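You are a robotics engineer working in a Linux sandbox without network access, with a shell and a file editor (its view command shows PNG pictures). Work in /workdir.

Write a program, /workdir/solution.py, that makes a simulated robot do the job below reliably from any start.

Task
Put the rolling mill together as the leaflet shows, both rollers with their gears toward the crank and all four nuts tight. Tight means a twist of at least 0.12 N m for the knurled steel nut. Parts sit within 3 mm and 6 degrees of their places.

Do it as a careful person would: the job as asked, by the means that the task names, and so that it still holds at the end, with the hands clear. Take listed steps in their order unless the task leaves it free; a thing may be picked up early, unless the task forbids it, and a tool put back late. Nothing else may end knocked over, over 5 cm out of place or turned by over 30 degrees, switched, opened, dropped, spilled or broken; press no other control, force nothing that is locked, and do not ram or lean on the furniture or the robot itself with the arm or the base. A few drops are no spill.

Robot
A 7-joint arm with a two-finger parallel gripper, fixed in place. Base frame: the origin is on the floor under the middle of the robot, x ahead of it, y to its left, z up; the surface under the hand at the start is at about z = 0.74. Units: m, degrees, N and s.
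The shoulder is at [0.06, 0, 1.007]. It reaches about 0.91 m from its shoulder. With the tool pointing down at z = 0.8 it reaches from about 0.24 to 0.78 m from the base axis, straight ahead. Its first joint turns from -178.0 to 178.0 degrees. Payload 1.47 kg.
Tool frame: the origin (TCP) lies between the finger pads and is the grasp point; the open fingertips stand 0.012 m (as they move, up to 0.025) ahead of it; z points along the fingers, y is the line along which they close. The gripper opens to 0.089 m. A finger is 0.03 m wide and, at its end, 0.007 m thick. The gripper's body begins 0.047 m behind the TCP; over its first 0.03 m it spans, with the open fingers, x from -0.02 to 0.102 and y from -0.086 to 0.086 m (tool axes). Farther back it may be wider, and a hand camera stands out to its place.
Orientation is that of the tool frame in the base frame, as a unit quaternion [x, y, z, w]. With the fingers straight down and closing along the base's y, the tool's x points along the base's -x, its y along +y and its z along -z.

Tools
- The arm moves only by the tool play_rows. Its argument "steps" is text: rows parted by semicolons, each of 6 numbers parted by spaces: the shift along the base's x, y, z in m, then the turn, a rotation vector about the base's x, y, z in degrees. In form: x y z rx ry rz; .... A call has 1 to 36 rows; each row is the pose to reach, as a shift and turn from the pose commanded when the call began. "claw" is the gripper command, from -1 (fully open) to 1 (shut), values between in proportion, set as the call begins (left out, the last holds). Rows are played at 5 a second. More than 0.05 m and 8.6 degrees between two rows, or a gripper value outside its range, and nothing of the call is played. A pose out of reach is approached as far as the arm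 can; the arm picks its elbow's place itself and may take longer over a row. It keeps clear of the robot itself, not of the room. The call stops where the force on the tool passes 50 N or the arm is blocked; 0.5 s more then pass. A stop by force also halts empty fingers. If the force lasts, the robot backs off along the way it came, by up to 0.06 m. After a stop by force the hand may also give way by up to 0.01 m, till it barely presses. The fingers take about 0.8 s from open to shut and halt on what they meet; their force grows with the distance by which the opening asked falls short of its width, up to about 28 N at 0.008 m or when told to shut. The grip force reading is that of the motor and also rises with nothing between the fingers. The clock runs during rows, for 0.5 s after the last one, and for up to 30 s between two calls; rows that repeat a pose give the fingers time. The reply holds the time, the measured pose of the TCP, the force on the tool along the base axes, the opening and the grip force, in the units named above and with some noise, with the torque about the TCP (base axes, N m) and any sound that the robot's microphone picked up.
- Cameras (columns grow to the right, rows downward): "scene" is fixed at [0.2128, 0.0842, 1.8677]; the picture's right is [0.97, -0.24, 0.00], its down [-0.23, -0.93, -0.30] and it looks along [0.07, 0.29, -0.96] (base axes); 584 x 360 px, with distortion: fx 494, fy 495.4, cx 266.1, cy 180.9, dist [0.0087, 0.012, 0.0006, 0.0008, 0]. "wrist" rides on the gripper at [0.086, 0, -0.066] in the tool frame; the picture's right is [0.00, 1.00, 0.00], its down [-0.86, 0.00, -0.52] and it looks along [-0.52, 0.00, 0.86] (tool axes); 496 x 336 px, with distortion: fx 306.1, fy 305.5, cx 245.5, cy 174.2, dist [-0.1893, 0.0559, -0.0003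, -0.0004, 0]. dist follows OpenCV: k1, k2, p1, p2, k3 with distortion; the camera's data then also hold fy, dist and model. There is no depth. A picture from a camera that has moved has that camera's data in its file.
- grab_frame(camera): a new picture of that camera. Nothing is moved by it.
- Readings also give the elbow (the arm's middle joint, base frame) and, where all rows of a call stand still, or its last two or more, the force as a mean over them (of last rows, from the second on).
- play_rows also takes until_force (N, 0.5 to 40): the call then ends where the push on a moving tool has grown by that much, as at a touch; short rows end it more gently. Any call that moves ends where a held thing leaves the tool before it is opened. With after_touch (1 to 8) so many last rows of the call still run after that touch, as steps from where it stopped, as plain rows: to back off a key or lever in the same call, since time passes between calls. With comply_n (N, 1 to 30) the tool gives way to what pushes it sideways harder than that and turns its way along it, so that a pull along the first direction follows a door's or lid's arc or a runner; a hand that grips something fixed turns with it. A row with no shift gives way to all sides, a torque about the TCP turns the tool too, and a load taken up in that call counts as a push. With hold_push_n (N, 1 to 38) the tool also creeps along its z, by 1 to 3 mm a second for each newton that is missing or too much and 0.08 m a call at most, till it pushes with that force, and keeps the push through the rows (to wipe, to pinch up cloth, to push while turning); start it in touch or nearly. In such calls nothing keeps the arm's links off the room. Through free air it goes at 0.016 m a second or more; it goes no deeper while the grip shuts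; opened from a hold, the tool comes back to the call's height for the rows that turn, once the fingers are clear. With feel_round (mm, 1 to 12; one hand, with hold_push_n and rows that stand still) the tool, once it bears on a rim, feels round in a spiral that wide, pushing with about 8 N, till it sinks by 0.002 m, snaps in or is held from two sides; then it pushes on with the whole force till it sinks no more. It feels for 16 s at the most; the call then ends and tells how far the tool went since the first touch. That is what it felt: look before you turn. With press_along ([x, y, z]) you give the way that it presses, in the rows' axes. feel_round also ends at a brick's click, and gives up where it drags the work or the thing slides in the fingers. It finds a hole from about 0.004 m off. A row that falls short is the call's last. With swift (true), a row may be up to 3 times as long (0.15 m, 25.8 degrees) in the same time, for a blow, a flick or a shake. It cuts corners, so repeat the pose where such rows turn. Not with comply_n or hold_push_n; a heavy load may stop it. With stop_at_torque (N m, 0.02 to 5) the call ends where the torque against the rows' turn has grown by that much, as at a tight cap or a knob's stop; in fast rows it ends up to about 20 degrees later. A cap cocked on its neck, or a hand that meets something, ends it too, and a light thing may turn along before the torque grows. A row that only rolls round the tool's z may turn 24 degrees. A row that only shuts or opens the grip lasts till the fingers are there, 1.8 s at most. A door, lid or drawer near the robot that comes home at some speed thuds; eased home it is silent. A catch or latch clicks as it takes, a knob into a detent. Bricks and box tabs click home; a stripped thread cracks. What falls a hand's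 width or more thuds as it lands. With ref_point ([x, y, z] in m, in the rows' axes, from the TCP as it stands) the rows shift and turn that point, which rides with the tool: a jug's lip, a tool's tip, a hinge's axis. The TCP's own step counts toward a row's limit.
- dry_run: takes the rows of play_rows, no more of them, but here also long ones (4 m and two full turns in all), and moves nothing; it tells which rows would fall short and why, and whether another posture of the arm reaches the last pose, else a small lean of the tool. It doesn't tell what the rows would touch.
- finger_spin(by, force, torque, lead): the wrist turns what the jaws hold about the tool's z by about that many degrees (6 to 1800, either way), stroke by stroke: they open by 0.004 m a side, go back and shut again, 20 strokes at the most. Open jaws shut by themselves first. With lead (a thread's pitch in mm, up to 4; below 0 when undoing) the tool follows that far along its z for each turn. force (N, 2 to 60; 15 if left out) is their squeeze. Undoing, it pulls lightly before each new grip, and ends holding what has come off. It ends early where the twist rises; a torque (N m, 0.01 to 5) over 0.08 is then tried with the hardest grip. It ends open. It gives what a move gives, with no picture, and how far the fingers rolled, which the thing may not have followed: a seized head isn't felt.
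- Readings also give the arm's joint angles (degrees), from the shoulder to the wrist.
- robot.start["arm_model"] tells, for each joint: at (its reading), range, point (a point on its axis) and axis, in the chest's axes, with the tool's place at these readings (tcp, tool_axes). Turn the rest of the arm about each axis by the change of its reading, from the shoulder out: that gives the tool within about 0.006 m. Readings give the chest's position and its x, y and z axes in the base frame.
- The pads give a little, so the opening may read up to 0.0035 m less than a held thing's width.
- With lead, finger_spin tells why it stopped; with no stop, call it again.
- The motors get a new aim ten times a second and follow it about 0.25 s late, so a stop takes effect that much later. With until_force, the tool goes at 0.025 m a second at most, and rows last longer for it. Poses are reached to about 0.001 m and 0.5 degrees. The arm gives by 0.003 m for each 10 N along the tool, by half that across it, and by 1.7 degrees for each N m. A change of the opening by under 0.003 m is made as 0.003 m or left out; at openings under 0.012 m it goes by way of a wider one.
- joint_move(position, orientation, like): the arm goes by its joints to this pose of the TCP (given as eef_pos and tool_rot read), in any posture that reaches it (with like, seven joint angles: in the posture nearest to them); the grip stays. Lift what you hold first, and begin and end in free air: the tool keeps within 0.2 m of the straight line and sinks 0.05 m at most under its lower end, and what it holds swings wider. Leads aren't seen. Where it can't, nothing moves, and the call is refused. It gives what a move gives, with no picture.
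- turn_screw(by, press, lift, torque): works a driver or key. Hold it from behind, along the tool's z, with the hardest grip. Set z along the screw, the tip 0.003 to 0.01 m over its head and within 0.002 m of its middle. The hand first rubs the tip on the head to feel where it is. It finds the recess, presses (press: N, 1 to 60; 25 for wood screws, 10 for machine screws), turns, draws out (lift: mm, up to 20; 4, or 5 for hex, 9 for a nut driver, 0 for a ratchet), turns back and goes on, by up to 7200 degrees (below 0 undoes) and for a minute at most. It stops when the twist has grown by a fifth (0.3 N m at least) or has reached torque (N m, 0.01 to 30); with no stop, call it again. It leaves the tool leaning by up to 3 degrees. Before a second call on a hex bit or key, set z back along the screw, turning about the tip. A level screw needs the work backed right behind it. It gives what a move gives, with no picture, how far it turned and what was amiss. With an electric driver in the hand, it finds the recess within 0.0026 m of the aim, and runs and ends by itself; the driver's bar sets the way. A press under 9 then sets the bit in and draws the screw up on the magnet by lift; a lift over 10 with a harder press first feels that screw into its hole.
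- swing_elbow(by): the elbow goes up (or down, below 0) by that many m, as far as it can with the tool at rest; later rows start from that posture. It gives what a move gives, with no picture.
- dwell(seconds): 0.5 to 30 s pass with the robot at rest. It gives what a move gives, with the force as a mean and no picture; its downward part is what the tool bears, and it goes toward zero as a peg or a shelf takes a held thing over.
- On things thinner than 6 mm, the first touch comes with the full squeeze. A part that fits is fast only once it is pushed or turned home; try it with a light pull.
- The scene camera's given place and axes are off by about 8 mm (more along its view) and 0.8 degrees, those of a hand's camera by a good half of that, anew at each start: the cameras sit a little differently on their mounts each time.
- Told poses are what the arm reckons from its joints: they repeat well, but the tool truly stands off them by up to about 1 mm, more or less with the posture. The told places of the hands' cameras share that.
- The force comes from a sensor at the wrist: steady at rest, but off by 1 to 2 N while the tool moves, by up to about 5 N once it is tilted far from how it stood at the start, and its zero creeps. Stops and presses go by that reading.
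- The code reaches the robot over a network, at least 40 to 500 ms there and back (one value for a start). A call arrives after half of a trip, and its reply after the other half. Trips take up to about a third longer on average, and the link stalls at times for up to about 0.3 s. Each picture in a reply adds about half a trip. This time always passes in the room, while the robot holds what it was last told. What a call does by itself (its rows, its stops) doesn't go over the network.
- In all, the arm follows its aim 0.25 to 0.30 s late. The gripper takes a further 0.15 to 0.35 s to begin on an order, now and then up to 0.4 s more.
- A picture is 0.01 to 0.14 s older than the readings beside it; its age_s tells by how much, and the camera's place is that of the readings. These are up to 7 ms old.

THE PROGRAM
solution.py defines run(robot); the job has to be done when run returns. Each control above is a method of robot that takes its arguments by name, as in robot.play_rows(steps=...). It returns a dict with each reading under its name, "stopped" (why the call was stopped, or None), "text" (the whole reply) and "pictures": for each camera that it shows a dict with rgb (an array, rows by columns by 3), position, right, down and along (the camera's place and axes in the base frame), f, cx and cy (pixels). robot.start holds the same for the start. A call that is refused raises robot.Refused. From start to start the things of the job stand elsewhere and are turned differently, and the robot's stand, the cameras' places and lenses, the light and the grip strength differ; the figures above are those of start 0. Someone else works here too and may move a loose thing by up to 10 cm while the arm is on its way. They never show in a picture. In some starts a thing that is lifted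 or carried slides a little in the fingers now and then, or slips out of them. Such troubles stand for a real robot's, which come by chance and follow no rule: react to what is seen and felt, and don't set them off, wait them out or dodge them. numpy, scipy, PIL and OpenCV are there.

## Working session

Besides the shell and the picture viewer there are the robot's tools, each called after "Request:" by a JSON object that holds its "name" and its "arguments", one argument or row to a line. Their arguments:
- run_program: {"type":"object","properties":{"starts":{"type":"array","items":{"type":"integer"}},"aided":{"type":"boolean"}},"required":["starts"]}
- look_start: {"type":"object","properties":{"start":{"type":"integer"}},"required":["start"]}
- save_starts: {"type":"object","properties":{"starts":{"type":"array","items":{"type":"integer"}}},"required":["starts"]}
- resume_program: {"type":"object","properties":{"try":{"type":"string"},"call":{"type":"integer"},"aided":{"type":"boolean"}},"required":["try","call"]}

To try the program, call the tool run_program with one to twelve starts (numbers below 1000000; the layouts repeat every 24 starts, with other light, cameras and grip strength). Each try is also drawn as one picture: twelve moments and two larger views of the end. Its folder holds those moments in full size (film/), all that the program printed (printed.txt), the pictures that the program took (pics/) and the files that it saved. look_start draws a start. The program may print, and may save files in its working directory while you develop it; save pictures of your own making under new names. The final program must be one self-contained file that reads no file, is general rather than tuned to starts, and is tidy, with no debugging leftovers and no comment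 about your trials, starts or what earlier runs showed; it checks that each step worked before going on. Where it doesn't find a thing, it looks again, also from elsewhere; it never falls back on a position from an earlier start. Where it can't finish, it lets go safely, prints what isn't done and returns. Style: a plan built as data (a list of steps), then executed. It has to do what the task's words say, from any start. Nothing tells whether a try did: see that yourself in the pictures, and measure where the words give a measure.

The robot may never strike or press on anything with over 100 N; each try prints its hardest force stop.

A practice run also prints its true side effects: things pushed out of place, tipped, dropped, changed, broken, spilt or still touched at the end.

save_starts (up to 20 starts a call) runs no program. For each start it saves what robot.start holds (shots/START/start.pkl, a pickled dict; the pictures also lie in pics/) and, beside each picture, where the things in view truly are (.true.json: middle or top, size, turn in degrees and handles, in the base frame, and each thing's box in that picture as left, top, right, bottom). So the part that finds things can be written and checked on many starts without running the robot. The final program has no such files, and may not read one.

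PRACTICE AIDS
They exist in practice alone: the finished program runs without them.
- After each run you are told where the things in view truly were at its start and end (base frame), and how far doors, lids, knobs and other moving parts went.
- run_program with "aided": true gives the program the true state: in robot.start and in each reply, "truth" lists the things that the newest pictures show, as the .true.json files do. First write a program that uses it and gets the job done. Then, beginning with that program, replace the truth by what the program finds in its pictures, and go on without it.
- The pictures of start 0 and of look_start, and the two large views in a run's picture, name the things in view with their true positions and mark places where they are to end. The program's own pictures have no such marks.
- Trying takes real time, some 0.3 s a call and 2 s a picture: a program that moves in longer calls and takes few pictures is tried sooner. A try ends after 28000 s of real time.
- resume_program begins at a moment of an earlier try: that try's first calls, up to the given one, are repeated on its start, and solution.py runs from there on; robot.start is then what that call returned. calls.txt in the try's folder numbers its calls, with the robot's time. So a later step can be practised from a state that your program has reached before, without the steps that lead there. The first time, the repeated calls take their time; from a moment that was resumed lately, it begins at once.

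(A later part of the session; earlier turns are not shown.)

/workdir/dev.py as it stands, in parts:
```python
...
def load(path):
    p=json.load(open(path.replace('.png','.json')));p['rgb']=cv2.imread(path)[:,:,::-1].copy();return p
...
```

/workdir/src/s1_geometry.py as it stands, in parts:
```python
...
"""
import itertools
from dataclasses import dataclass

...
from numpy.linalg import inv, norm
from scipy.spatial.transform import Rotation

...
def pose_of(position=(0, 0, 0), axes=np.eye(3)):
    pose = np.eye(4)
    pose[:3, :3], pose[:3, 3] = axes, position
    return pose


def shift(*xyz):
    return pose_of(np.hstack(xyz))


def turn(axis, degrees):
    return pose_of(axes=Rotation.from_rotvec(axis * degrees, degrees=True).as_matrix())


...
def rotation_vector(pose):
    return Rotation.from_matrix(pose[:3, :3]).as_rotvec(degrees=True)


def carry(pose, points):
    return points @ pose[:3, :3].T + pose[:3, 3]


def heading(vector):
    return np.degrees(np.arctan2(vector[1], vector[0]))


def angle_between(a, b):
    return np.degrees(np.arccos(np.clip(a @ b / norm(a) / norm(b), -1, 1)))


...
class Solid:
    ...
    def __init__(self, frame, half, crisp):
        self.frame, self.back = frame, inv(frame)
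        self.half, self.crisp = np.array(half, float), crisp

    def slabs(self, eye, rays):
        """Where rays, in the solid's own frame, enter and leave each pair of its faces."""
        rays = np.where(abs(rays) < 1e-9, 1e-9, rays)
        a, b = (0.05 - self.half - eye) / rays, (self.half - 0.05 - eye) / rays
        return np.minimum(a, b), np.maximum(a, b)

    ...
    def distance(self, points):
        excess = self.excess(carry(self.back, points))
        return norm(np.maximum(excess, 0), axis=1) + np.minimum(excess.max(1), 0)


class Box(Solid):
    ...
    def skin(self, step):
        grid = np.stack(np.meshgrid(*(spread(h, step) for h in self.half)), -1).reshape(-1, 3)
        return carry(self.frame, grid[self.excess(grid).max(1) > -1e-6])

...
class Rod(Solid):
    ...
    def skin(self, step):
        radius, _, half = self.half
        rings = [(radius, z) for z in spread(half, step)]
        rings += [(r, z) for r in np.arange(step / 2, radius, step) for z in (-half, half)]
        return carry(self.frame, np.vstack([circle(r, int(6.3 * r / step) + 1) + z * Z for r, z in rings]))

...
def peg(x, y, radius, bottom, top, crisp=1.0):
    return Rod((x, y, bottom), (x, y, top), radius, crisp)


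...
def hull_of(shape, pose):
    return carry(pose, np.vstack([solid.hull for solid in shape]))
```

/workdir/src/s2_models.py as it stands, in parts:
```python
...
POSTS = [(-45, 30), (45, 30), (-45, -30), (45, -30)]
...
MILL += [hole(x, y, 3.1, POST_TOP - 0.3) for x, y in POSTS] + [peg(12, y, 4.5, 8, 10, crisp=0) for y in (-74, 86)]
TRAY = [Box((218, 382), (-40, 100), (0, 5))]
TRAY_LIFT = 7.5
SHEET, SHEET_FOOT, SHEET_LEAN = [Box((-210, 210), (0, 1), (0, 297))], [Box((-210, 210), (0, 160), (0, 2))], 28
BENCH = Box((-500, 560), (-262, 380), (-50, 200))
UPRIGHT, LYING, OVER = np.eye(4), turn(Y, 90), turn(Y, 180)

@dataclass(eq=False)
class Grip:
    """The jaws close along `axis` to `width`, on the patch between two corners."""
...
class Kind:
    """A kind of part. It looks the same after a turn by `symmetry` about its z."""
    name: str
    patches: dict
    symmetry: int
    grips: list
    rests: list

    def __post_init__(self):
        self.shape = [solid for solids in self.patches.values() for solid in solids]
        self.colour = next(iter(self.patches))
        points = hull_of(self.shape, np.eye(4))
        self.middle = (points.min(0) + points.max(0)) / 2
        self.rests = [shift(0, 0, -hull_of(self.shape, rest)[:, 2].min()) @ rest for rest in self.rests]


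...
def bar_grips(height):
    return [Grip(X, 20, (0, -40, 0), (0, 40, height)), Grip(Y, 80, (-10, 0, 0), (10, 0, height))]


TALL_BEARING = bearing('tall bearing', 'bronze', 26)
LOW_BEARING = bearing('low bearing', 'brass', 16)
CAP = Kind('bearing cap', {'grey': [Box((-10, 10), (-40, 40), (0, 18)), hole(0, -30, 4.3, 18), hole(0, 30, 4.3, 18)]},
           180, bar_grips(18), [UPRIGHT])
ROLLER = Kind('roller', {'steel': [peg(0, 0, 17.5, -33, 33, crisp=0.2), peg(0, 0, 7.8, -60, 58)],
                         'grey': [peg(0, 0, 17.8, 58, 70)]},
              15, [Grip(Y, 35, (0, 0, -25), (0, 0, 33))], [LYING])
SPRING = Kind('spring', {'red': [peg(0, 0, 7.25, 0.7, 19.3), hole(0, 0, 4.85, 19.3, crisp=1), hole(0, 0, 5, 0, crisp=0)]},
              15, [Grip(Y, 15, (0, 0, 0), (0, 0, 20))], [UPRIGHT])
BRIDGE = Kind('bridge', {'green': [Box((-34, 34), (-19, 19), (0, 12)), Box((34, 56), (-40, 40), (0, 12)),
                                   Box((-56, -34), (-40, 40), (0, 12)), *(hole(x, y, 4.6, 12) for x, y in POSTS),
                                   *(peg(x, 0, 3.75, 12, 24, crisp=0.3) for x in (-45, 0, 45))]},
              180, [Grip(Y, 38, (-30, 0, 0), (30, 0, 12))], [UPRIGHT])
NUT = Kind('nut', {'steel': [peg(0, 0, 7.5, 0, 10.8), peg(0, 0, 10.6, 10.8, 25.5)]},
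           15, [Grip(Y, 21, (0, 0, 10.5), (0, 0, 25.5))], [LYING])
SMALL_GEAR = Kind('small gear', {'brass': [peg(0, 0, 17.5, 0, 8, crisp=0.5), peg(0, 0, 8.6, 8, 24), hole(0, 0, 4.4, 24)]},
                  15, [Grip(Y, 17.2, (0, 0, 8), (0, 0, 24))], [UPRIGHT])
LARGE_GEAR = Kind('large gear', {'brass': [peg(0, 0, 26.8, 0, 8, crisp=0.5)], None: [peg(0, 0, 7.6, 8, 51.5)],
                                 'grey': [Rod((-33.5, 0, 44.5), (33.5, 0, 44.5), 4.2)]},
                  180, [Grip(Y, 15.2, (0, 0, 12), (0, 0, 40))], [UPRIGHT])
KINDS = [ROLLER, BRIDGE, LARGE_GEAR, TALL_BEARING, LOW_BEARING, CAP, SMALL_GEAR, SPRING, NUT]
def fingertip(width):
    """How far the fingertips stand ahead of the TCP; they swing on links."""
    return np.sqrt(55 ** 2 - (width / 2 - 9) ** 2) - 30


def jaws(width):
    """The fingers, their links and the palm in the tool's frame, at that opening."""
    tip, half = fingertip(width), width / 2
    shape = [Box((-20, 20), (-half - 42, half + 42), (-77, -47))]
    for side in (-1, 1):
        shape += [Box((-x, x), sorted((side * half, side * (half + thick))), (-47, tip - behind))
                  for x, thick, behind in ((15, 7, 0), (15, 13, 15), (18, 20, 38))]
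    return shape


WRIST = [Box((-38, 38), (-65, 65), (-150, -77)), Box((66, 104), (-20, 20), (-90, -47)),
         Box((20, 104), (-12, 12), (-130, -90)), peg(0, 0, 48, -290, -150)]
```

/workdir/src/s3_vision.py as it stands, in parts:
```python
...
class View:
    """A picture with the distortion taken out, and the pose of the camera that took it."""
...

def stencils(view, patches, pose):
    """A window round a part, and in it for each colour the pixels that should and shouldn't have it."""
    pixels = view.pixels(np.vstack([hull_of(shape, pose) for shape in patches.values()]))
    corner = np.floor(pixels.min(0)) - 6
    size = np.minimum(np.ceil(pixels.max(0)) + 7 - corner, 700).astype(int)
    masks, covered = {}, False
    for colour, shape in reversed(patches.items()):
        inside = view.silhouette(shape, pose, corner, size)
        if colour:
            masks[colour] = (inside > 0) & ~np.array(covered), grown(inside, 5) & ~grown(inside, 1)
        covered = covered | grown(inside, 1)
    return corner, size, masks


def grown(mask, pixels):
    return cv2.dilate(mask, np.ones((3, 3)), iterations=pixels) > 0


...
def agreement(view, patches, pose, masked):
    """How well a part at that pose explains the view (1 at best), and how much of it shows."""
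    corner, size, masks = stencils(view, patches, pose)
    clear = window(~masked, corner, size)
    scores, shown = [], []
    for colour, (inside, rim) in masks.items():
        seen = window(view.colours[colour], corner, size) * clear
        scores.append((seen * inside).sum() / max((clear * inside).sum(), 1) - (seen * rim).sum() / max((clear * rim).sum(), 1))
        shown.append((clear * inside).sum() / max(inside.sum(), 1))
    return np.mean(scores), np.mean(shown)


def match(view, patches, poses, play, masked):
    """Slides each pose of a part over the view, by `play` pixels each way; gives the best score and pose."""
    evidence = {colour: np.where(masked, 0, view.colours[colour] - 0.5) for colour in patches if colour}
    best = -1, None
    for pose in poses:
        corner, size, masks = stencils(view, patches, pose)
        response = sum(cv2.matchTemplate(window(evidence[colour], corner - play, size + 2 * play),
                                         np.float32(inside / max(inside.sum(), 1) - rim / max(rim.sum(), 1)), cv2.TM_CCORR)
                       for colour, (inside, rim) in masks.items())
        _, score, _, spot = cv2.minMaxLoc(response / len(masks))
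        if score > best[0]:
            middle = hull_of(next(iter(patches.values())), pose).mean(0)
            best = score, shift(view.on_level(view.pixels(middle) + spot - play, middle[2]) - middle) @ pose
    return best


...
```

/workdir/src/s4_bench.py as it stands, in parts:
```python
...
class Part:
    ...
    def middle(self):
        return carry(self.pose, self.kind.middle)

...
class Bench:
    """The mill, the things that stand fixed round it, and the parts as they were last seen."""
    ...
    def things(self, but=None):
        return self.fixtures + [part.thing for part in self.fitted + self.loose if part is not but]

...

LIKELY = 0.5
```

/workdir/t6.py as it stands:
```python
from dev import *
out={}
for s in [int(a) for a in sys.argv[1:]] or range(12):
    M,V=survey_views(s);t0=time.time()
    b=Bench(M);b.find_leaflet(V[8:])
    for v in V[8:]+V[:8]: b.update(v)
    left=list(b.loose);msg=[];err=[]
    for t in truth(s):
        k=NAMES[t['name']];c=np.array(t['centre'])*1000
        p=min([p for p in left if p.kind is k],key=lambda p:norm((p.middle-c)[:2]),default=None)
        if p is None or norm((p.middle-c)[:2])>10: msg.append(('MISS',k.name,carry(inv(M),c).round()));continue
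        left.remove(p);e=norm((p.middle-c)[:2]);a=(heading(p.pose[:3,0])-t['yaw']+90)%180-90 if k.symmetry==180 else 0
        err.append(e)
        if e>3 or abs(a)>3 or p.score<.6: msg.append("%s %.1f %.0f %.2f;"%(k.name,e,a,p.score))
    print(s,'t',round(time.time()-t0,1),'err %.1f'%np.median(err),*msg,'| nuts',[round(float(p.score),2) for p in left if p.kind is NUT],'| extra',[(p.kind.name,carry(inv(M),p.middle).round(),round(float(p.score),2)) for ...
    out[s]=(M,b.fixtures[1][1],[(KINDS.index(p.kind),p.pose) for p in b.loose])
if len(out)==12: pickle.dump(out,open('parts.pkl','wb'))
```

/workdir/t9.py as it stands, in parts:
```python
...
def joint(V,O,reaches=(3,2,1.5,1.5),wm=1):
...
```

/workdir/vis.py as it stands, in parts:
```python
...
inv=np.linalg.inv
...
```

View /workdir/v/a.png

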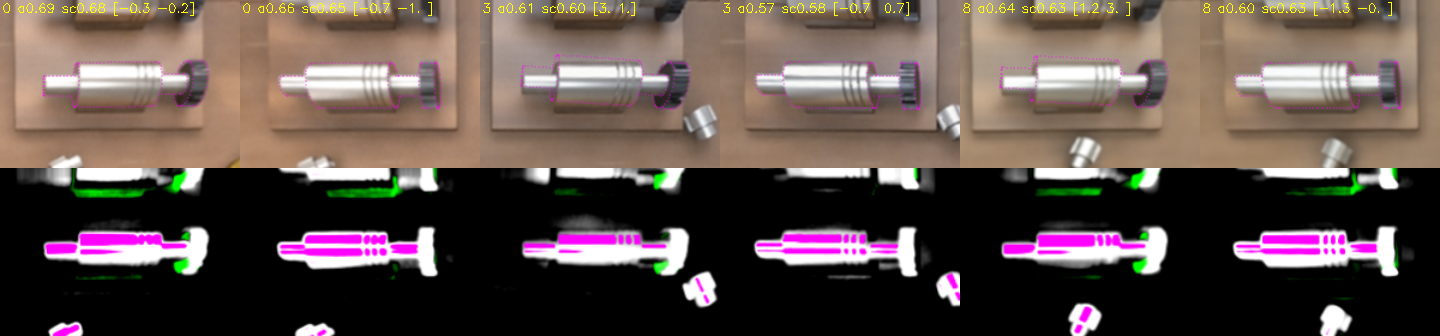

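```bash
cd /workdir && python3 - <<'E'
s=open('src/s3_vision.py').read()
i=s.index('def stencils(');j=s.index('def grown(')
s=s[:i]+'''def stencils(view, patches, pose):
    """A window round a part; in it, where each of its colours should be, and a rim where none should."""
    pixels = view.pixels(np.vstack([hull_of(shape, pose) for shape in patches.values()]))
    corner = np.floor(pixels.min(0)) - 6
    size = np.minimum(np.ceil(pixels.max(0)) + 7 - corner, 700).astype(int)
    insides, whole = {}, np.zeros(size[::-1], np.uint8)
    for colour, shape in reversed(patches.items()):
        silhouette = view.silhouette(shape, pose, corner, size)
        if colour:
            insides[colour] = (silhouette > 0) & ~grown(whole, 1)
        whole |= silhouette
    return corner, size, insides, grown(whole, 5) & ~grown(whole, 1)


'''+s[j:]
s=s.replace("corner, size, masks = stencils(view, patches, pose)","corner, size, insides, rim = stencils(view, patches, pose)")
s=s.replace("for colour, (inside, rim) in masks.items()","for colour, inside in insides.items()").replace("response / len(masks)","response / len(insides)")
open('src/s3_vision.py','w').write(s)
s=open('src/s2_models.py').read()
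s=s.replace("{'steel': [peg(0, 0, 17.5, -33, 33, crisp=0.2), peg(0, 0, 7.8, -60, 58)],","{None: [peg(0, 0, 17.5, -33, 33, crisp=0.2)],\n                         'steel': [peg(0, 0, 10, -32, 32, crisp=0), peg(0, 0, 7.8, -60, 58)],")
s=s.replace("self.colour = next(iter(self.patches))","self.colour = next(filter(None, self.patches))")
s=s.replace("TRAY = [Box((218, 382), (-40, 100), (0, 5))]","TRAY = [Box((218, 382), (-40, 100), (0, 7))] + [Box((268, 332), (y - 22, y + 22), (7, 13)) for y in (-7, 67)]")
s=s.replace("""SHEET, SHEET_FOOT, SHEET_LEAN = [Box((-210, 210), (0, 1), (0, 297))], [Box((-210, 210), (0, 160), (0, 2))], 28""",
"""SHEET, SHEET_FOOT, SHEET_LEAN = [Box((-215, 215), (-6, 4), (0, 303))], [Box((-215, 215), (0, 165), (0, 3))], 28""")
s=s.replace("180, [Grip(Y, 15.2, (0, 0, 12), (0, 0, 40))], [UPRIGHT])","""180, [Grip(Y, 15.2, (0, 0, 9), (0, 0, 51)), Grip(X, 67, (0, -4, 40), (0, 4, 49))]
                  + [Grip(carry(turn(Z, a), Y), 53, (0, 0, 0), (0, 0, 8)) for a in (-40, -20, 20, 40)], [UPRIGHT])""")
s=s.replace("""WRIST = [Box((-38, 38), (-65, 65), (-150, -77)), Box((66, 104), (-20, 20), (-90, -47)),
         Box((20, 104), (-12, 12), (-130, -90)), peg(0, 0, 48, -290, -150)]""","""WRIST = [Box((-42, 42), (-68, 68), (-150, -77)), Box((64, 107), (-23, 23), (-92, -44)),
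         Box((20, 104), (-15, 15), (-150, -92)), peg(0, 0, 52, -295, -150)]""")
s=s.replace("def jaws(width):","@functools.cache\ndef jaws(width):")
open('src/s2_models.py','w').write(s)
s=open('src/s1_geometry.py').read()
s=s.replace("import itertools\n","import functools\nimport itertools\n").replace("from scipy.spatial.transform","from scipy.spatial import cKDTree\nfrom scipy.spatial.transform")
s=s.replace('''    return pose_of(axes=Rotation.from_rotvec(axis * degrees, degrees=True).as_matrix())''','''    return pose_of(axes=cv2.Rodrigues(axis * np.radians(degrees))[0])''')
s=s.replace('''    return Rotation.from_matrix(pose[:3, :3]).as_rotvec(degrees=True)''','''    return Rotation.from_matrix(pose[:3, :3]).as_rotvec(degrees=True)''')
s=s.replace('''        self.half, self.crisp = np.array(half, float), crisp
''','''        self.half, self.crisp = np.array(half, float), crisp

    @functools.cached_property
    def cloud(self):
        """Points all over the surface."""
        return self.skin(3 if self.half.max() < 100 else 8)
''')
open('src/s1_geometry.py','w').write(s)
s=open('src/s4_bench.py').read()
s=s.replace("LIKELY = 0.5\n","").replace('''@dataclass(eq=False)
class Part:''','''LIKELY = 0.5


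@dataclass(eq=False)
class Part:''').rstrip()+'\n'
open('src/s4_bench.py','w').write(s)
E
cat > src/s5_arm.py <<'E'


# ----------------------------------------------------------------------------- the arm

class Setback(Exception):
    """Something didn't work; it may be tried again."""


class Linkage:
    """The arm's kinematics, with its third joint kept at zero."""

    def __init__(self, start):
        model = start['arm_model']
        chest = pose_of(1000 * np.array(start['chest position']), np.array(start['chest axes']).T)
        self.told = np.array(model['at'])
        self.limits = np.array(model['range']) + (7, -7)
        self.limits[3], self.limits[5, 0] = (43, 160), 12
        self.points = carry(chest, 1000 * np.array(model['point']))
        self.axes = np.array(model['axis']) @ chest[:3, :3].T
        self.axes /= norm(self.axes, axis=1, keepdims=True)
        self.tool = chest @ pose_of(1000 * np.array(model['tcp']), Rotation.from_matrix(np.array(model['tool_axes']).T).as_matrix())
        self.shoulder = self.points[1]

    def forward(self, angles):
        """The tool's pose, and a point and the axis of each joint."""
        pose, points, axes = np.eye(4), [], []
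        for point, axis, angle in zip(self.points, self.axes, angles - self.told):
            points.append(carry(pose, point))
            axes.append(pose[:3, :3] @ axis)
            step = turn(axis, angle)
            step[:3, 3] = point - step[:3, :3] @ point
            pose = pose @ step
        return pose @ self.tool, np.array(points), np.array(axes)

    def solve(self, target):
        """Joint angles that reach the pose with room to spare, or None."""
        wrist = carry(target, -250 * Z) - self.shoulder
        if norm(wrist) > 730:
            return None
        angles = np.array([heading(wrist), 20, 0, 90, 0, 70, 0])
        angles[6] = heading(self.forward(angles)[0][:3, :3].T @ target[:3, 0])
        for _ in range(25):
            pose, points, axes = self.forward(angles)
            error = np.r_[target[:3, 3] - pose[:3, 3], 5 * rotation_vector(target @ inv(pose))]
            if norm(error) < 0.2:
                angles = (angles + 180) % 360 - 180
                return angles if ((angles > self.limits[:, 0]) & (angles < self.limits[:, 1])).all() else None
            slopes = np.r_[np.radians(np.cross(axes, pose[:3, 3] - points)).T, 5 * axes.T] * (np.arange(7) != 2)
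            change = slopes.T @ np.linalg.solve(slopes @ slopes.T + 0.02 * np.eye(6), error)
            angles = angles + change * min(1, 25 / abs(change).max())
        return None


class Arm:
    """Moves the tool and the jaws, and takes the wrist camera's pictures."""

    def __init__(self, robot):
        self.robot = robot
        self.linkage = Linkage(robot.start)
        self.read(robot.start)
        self.mounts, self.correction, self.wood = [], np.eye(4), None

    def read(self, reply):
        self.reply = reply
        self.pose = pose_of(1000 * np.array(reply['eef_pos']), Rotation.from_quat(reply['tool_rot']).as_matrix())
        self.angles = np.array(reply['joint angles'])
        self.width = 1000 * reply['width']

    def play(self, poses, **options):
        rows = [np.r_[(pose[:3, 3] - self.pose[:3, 3]) / 1000, rotation_vector(pose @ inv(self.pose))] for pose in poses]
        self.read(self.robot.play_rows(steps=';'.join(' '.join(f'{x:.5f}' for x in row) for row in rows), **options))
        return not self.reply['stopped'] and 'out of reach' not in self.reply['text']

    def follow(self, path, step=38, opening=None, **options):
        """Goes through the poses, `step` mm to a row at most. Tells whether it got to the last."""
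        if opening:
            options['claw'] = 1 - opening / 44.5
        poses = [self.pose]
        for end in path:
            start = poses[-1]
            way, swing = end[:3, 3] - start[:3, 3], rotation_vector(end @ inv(start))
            count = int(max(norm(way) / step, norm(swing) / 7)) + 1
            poses += [pose_of(start[:3, 3] + way * t, (turn(swing, t) @ start)[:3, :3])
                      for t in np.arange(1, count + 1) / count]
        poses = poses[1:]
        while poses:
            count = min(len(poses), 34)
            while norm(rotation_vector(poses[count - 1] @ inv(self.pose))) > 150 or count > 22 and len(path) > 1:
                count -= 1
            if not self.play(poses[:count] + [poses[count - 1]], **options):
                return False
            poses = poses[count:]
        return True

    def go(self, *path, **options):
        if not self.follow(path, **options):
            raise Setback('the arm was stopped: ' + (self.reply['stopped'] or 'out of reach'))

    def aim(self, pose):
        """Goes to a pose in free air and takes up what error is left."""
        for _ in range(3):
            if norm(pose[:3, 3] - self.pose[:3, 3]) > 0.2 or norm(rotation_vector(pose @ inv(self.pose))) > 0.2:
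                self.go(pose)

    def touches(self, pose, force, step):
        """Moves toward a pose till the push has grown by that force. Tells whether it did."""
        return not self.follow([pose], step, until_force=force)

    def set_jaws(self, opening):
        self.play([self.pose], claw=1 - opening / 44.5)

    def look(self):
        picture = self.robot.grab_frame(camera='wrist')['pictures']['wrist']
        view = View(picture, self.correction, self.wood)
        self.mounts.append(inv(self.pose) @ view.told)
        mounts = np.array(self.mounts)
        mount = pose_of(np.median(mounts[:, :3, 3], axis=0), Rotation.from_matrix(mounts[:, :3, :3]).mean().as_matrix())
        self.pose = view.told @ inv(mount)
        view.hand = jaws(round(self.width)), self.pose
        return view
E
cat > src/s6_grasp.py <<'E'


# ---------------------------------------------------------------------- choosing a grasp

SAFE_HEIGHT = 168


@dataclass(eq=False)
class Grasp:
    """The tool's pose in a part's frame, and the jaws' width when shut and when open."""
    tool: np.ndarray
    width: float
    opening: float
    cost: float


@dataclass(eq=False)
class Stance:
    """Where the tool takes or leaves a part, and where it waits before and after."""
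    part: np.ndarray
    tool: np.ndarray
    hover: np.ndarray
    cost: float


@functools.cache
def grasps_of(kind):
    """All sound ways to hold a kind of part: from any side, deep or shallow, on or off its middle."""
    own = Space([(kind.shape, np.eye(4))])
    grasps = []
    for rank, grip in enumerate(kind.grips):
        patch = Box(*zip(grip.low, grip.high))
        points, tip = patch.skin(1), fingertip(grip.width)
        above = pose_of(patch.frame[:3, 3], np.array([np.cross(Z, grip.axis), grip.axis, -Z]).T)
        for angle, aside, deep in itertools.product(range(0, 360, 15), (0, -5, 5, -12, 12, -25, 25), (-8, -3, 0, 2, 4, 6, 9, 12)):
            tool = above @ turn(Y, angle) @ shift(aside, 0, deep - tip)
            held = carry(inv(tool), points)[:, ::2] - (0, tip)
            held = held[(abs(held[:, 0]) < 14.5) & (held[:, 1] < -0.5) & (held[:, 1] > -32)]
            if len(held) == 0 or norm(np.ptp(held, axis=0)) < 4.5 or held[:, 1].min() > -4:
                continue
            lever = norm(carry(inv(tool), kind.middle)[::2] - (0, tip) - held.mean(0))
            cost = 1.5 * bool(rank) + 12 / norm(np.ptp(held, axis=0)) + 8 / -held[:, 1].min() + (lever / 18) ** 2 + abs(aside) / 25
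            opening = min(grip.width + max(8, 0.3 * grip.width), 88)
            if own.clearance(jaws(opening), tool @ shift(0, 0, tip - fingertip(opening))) > 1:
                grasps += [Grasp(tool, grip.width, opening, cost), Grasp(tool, grip.width, grip.width + 4.5, cost + 2)]
    return grasps


class Space:
    """The surfaces of things, to keep clear of."""

    def __init__(self, things):
        self.tree = cKDTree(np.vstack([carry(pose, solid.cloud) for shape, pose in things for solid in shape]))

    def clearance(self, shape, pose, enough=8):
        least, back = enough, inv(pose)
        for solid in shape:
            near = self.tree.query_ball_point(carry(pose, solid.frame[:3, 3]), norm(solid.half) + least)
            if near:
                least = min(least, solid.distance(carry(back, self.tree.data[near])).min())
            if least < -1:
                break
        return least


class Site:
    """A place where a part is taken from or put; it tells how the arm can hold the part there."""

    def __init__(self, kind, pose, space, level, linkage, on_mill=False):
        self.kind, self.space, self.level, self.linkage, self.on_mill = kind, space, level, linkage, on_mill
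        self.poses = np.array([pose @ turn(Z, angle) for angle in range(0, 360, kind.symmetry)])
        self.stances = {}

    def guesses(self, grasp):
        """A least cost for each of the part's like poses, from the tool's lean and heading alone."""
        tools = self.poses @ grasp.tool
        lean = np.degrees(np.arccos(np.clip(-tools[:, 2, 2], -1, 1)))
        outward = (tools[:, :2, 3] - self.linkage.shoulder[:2]) / norm(tools[0, :2, 3] - self.linkage.shoulder[:2])
        lowest = (tools[:, 2, :3] @ hand_corners(grasp.width, grasp.opening).T).min(1) + tools[:, 2, 3]
        costs = (lean / 35) ** 2 + 8 * tools[:, 2, 1] ** 2 + 0.3 * (1 - (tools[:, :2, 0] * outward).sum(1))
        return np.where((lean < 92) & (lowest > self.level + 1.4), costs, np.inf)

    def stance(self, grasp):
        """The best stance for a grasp, or None."""
        if grasp not in self.stances:
            best, guesses = None, self.guesses(grasp)
            for k in np.argsort(guesses):
                if guesses[k] >= (best.cost - 0.1 if best else np.inf):
                    break
                stance = self.try_stance(grasp, self.poses[k], guesses[k])
                if stance and (not best or stance.cost < best.cost):
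                    best = stance
            self.stances[grasp] = best
        return self.stances[grasp]

    def try_stance(self, grasp, part, cost):
        hand = jaws(grasp.opening) + WRIST
        for drop in (0, 3, 6, 9, 12, 15) if self.on_mill and self.kind.slides else (0,):
            tool = shift(0, 0, drop) @ part @ grasp.tool
            room = self.space.clearance(hand, tool)
            if room > (1.5 if self.on_mill else 0.8):
                break
        else:
            return None
        angles = self.linkage.solve(tool)
        if angles is None:
            return None
        lowest = min(hull_of(hand, tool)[:, 2].min(), hull_of(self.kind.shape, part)[:, 2].min() + drop)
        for way in [Z] if self.on_mill or tool[2, 2] > -0.4 else [Z, tool[:3, 2] / tool[2, 2]]:
            hover = shift(way * (self.level + SAFE_HEIGHT - lowest)) @ tool
            steps = [shift(way * rise) for rise in (8, 18, 30, 45, 65, 90, 120, 150) if rise < hover[2, 3] - tool[2, 3]]
            least = min(room, *(self.space.clearance(hand, step @ tool) for step in steps))
            if least > 0.8 and (self.on_mill or self.lifts_clear(part, steps)) and self.linkage.solve(hover) is not None:
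                strain = max(abs(angles[6]) - 140, 0) / 30 + max(30 - angles[5], 0) / 20
                return Stance(part, tool, hover, cost + drop / 12 + strain + 3 * max(1 - least / 4, 0))
        return None

    def lifts_clear(self, part, steps):
        at_rest = min(self.space.clearance(self.kind.shape, shift(0, 0, 8) @ part) - 0.5, 1)
        return all(self.space.clearance(self.kind.shape, step @ part) > at_rest for step in steps)


@functools.cache
def hand_corners(width, opening):
    return hull_of(jaws(width) + jaws(opening) + WRIST, np.eye(4))


def transfer(source, target):
    """The cheapest grasp that suits both sites, as (cost, grasp), or None."""
    grasps = grasps_of(source.kind)
    bounds = [grasp.cost + source.guesses(grasp).min() + target.guesses(grasp).min() for grasp in grasps]
    best = None
    for k in np.argsort(bounds):
        if bounds[k] >= (best[0] - 0.3 if best else np.inf):
            break
        if source.stance(grasps[k]) and target.stance(grasps[k]):
            cost = grasps[k].cost + source.stance(grasps[k]).cost + target.stance(grasps[k]).cost
            if not best or cost < best[0]:
                best = cost, grasps[k]
    return best
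E
python3 - <<'E'
s=open('/workdir/src/s2_models.py').read()
s=s.replace("    rests: list\n","    rests: list\n    slides: bool = False\n")
s=s.replace("180, bar_grips(18), [UPRIGHT])","180, bar_grips(18), [UPRIGHT], slides=True)").replace("15, [Grip(Y, 15, (0, 0, 0), (0, 0, 20))], [UPRIGHT])","15, [Grip(Y, 15, (0, 0, 0), (0, 0, 20))], [UPRIGHT], slides=True)")
open('/workdir/src/s2_models.py','w').write(s)
E
python3 t6.py | sed 's/np.float64//g' | cut -c1-150
cat > t13.py <<'E'
from dev import *
PP=pickle.load(open('parts.pkl','rb'))
ORDER=[(TALL_BEARING,shift(x,0,24)) for x in(-45,45)]+[(ROLLER,shift(0,0,50)@LYING)]+[(SPRING,shift(x,y,50)) for x,y in POSTS]+[(LOW_BEARING,shift(x,0,70)) for x in(-45,45)]+[(ROLLER,shift(0,0,86)@LYING)]+[(CAP,shift(x,0,86)) for x in(-45,45)]+[(BRIDGE,shift(0,0,104))]+[(NUT,shift(x,y,124)) for x,y in POSTS]+[(SMALL_GEAR,shift(x,0,116)) for x in(-45,45)]+[(LARGE_GEAR,shift(0,0,116))]
t0=time.time();print([len(grasps_of(k)) for k in KINDS],time.time()-t0)
for s in [int(a) for a in sys.argv[1:]] or range(12):
    M,sheet,ps=PP[s];b=Bench(M);b.fixtures+=[(SHEET,sheet),(SHEET_FOOT,sheet@turn(X,28)),(TRAY,M)];b.loose=[Part(KINDS[k],T) for k,T in ps]
    L=Linkage(pickle.load(open(f'shots/{s}/start.pkl','rb')));msg=[];t0=time.time()
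    for kind,pl in ORDER:
        p=min([p for p in b.loose if p.kind is kind],key=lambda p:norm(p.middle[:2]-(60,0)))
        sp=Space(b.things(p));A=Site(kind,p.pose,sp,b.level,L);B=Site(kind,M@pl,sp,b.level,L,True);t1=time.time()
        r=transfer(A,B)
        if r:
            g=r[1];a,c=A.stance(g),B.stance(g)
            d='%s c%.1f w%d/%d lean%d/%d drop%d t%.1f'%(kind.name,r[0],g.width,g.opening,angle_between(-a.tool[:3,2],Z)*np.sign(a.tool[2,0]+1e-3)+.5,angle_between(-c.tool[:3,2],Z)*np.sign(c.tool[2,0]+1e-3)+.5,(c.tool@inv(g.tool))[2,3]-c.part[2,3]+.5,time.time()-t1)
            if r[0]>(9 if kind is NUT else 5) or len(sys.argv)==2: msg.append(d+(' %s'%carry(inv(g.tool),kind.middle).round() if len(sys.argv)==2 else ''))
        else: msg.append('NONE %s %s r%d pick=%s t%.1f'%(kind.name,carry(inv(M),p.middle).round()[:2],norm(p.middle[:2]-(60,0)),any(A.stance(g) for g in grasps_of(kind)),time.time()-t1))
        b.loose.remove(p);b.fitted.append(Part(kind,M@(shift(0,0,-8) if kind is NUT else np.eye(4))@pl))
    print(s,'%.0fs'%(time.time()-t0),*msg,sep='\n   ' if len(sys.argv)==2 else ' | ')
E
python3 t13.py 0; python3 t13.py
```

```text
0 t 7.7 err 0.8 | nuts [0.84, 0.81, 0.88, 0.78] | extra []
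1 t 9.1 err 0.6 | nuts [0.88, 0.77, 0.91, 0.85] | extra []
2 t 7.4 err 0.7 | nuts [0.9, 0.83, 0.7, 0.92] | extra []
3 t 7.9 err 2.0 roller 3.1 0 0.73; | nuts [0.86, 0.82, 0.9, 0.88] | extra []
4 t 10.8 err 0.6 | nuts [0.85, 0.78, 0.85, 0.74] | extra []
5 t 10.2 err 0.8 | nuts [0.89, 0.86, 0.88, 0.79] | extra []
6 t 8.2 err 1.1 | nuts [0.82, 0.87, 0.83, 0.87] | extra []
7 t 8.7 err 1.1 | nuts [0.84, 0.86, 0.89, 0.84] | extra []
8 t 9.5 err 1.5 roller 3.9 0 0.78; roller 3.1 0 0.93; | nuts [0.88, 0.87, 0.91, 0.9] | extra []
9 t 8.6 err 0.9 | nuts [0.88, 0.86, 0.82, 0.84] | extra []
10 t 10.1 err 1.1 roller 3.6 0 0.82; | nuts [0.87, 0.8, 0.86, 0.83] | extra []
11 t 9.3 err 1.9 | nuts [0.86, 0.88, 0.89, 0.89] | extra []
[1584, 984, 6550, 5076, 4284, 4492, 206, 1444, 1246] 8.60366153717041
0
   15s
   tall bearing c1.0 w20/28 lean0/0 drop0 t0.3 [ 0.  0. 21.]
   tall bearing c0.9 w20/28 lean0/0 drop0 t0.3 [ 0.  0. 21.]
   roller c1.8 w35/45 lean0/0 drop0 t0.1 [ 1.  0. 15.]
   spring c2.2 w15/23 lean0/0 drop6 t2.2 [ 0.  0. 21.]
   spring c3.2 w15/23 lean0/0 drop12 t3.9 [-5.  0. 23.]
   spring c2.1 w15/23 lean0/0 drop6 t0.8 [ 0.  0. 21.]
   spring c2.4 w15/23 lean0/0 drop9 t3.3 [ 0.  0. 21.]
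   low bearing c1.0 w20/28 lean0/0 drop0 t0.2 [ 0.  0. 19.]
   low bearing c1.8 w20/28 lean15/15 drop0 t0.3 [ 0.  0. 23.]
   roller c1.8 w35/45 lean0/0 drop0 t0.1 [ 1.  0. 15.]
   bearing cap c2.5 w20/28 lean0/0 drop12 t0.8 [ 0.  0. 25.]
   bearing cap c2.6 w20/28 lean0/0 drop15 t0.7 [ 0.  0. 23.]
   bridge c2.0 w38/49 lean0/0 drop0 t0.1 [ 0.  0. 14.]
   nut c6.3 w21/29 lean-29/60 drop0 t0.1 [ 0.  0. 24.]
   nut c6.2 w21/29 lean45/-44 drop0 t0.1 [-8.  0. 20.]
   nut c6.2 w21/29 lean-29/60 drop0 t0.1 [ 0.  0. 24.]
   nut c6.3 w21/29 lean60/-29 drop0 t0.1 [-9.  0. 21.]
   small gear c1.8 w17/25 lean0/0 drop0 t0.0 [ 0.  0. 23.]
   small gear c2.5 w17/25 lean15/15 drop0 t0.4 [-6.  0. 25.]
   large gear c1.2 w15/23 lean0/0 drop0 t0.3 [ 0.  0. 17.]
[1584, 984, 6550, 5076, 4284, 4492, 206, 1444, 1246] 7.935454607009888
0 | 14s
1 | 18s | NONE nut [137. 143.] r701 pick=False t0.2
2 | 17s | nut c9.3 w21/29 lean0/-89 drop0 t0.3 | small gear c10.2 w17/21 lean30/30 drop0 t2.1 | small gear c7.7 w17/25 lean45/45 drop0 t0.7
3 | 12s | NONE nut [399. -35.] r629 pick=True t0.3
4 | 20s | nut c10.6 w21/29 lean15/-89 drop0 t0.4
5 | 18s
6 | 19s | NONE tall bearing [-371.  201.] r812 pick=True t2.3 | nut c10.7 w21/29 lean15/-89 drop0 t0.4
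7 | 22s | NONE nut [181.  81.] r653 pick=False t0.2 | nut c10.7 w21/29 lean15/90 drop0 t0.2
8 | 24s | NONE tall bearing [-26. 112.] r738 pick=True t1.8 | nut c10.6 w21/29 lean15/90 drop0 t0.3
9 | 21s | nut c10.5 w21/29 lean15/-89 drop0 t0.3 | NONE nut [122.  54.] r612 pick=False t0.2 | large gear c5.6 w67/87 lean-29/-29 drop0 t1.6
10 | 19s | NONE tall bearing [-68.  87.] r717 pick=True t2.0 | nut c9.1 w21/29 lean0/90 drop0 t0.1 | small gear c5.9 w17/25 lean30/30 drop0 t1.3 | large gear c5.2 w67/87 lean15/15 drop0 t1.3
11 | 20s | NONE tall bearing [-391.  206.] r759 pick=True t3.5
```

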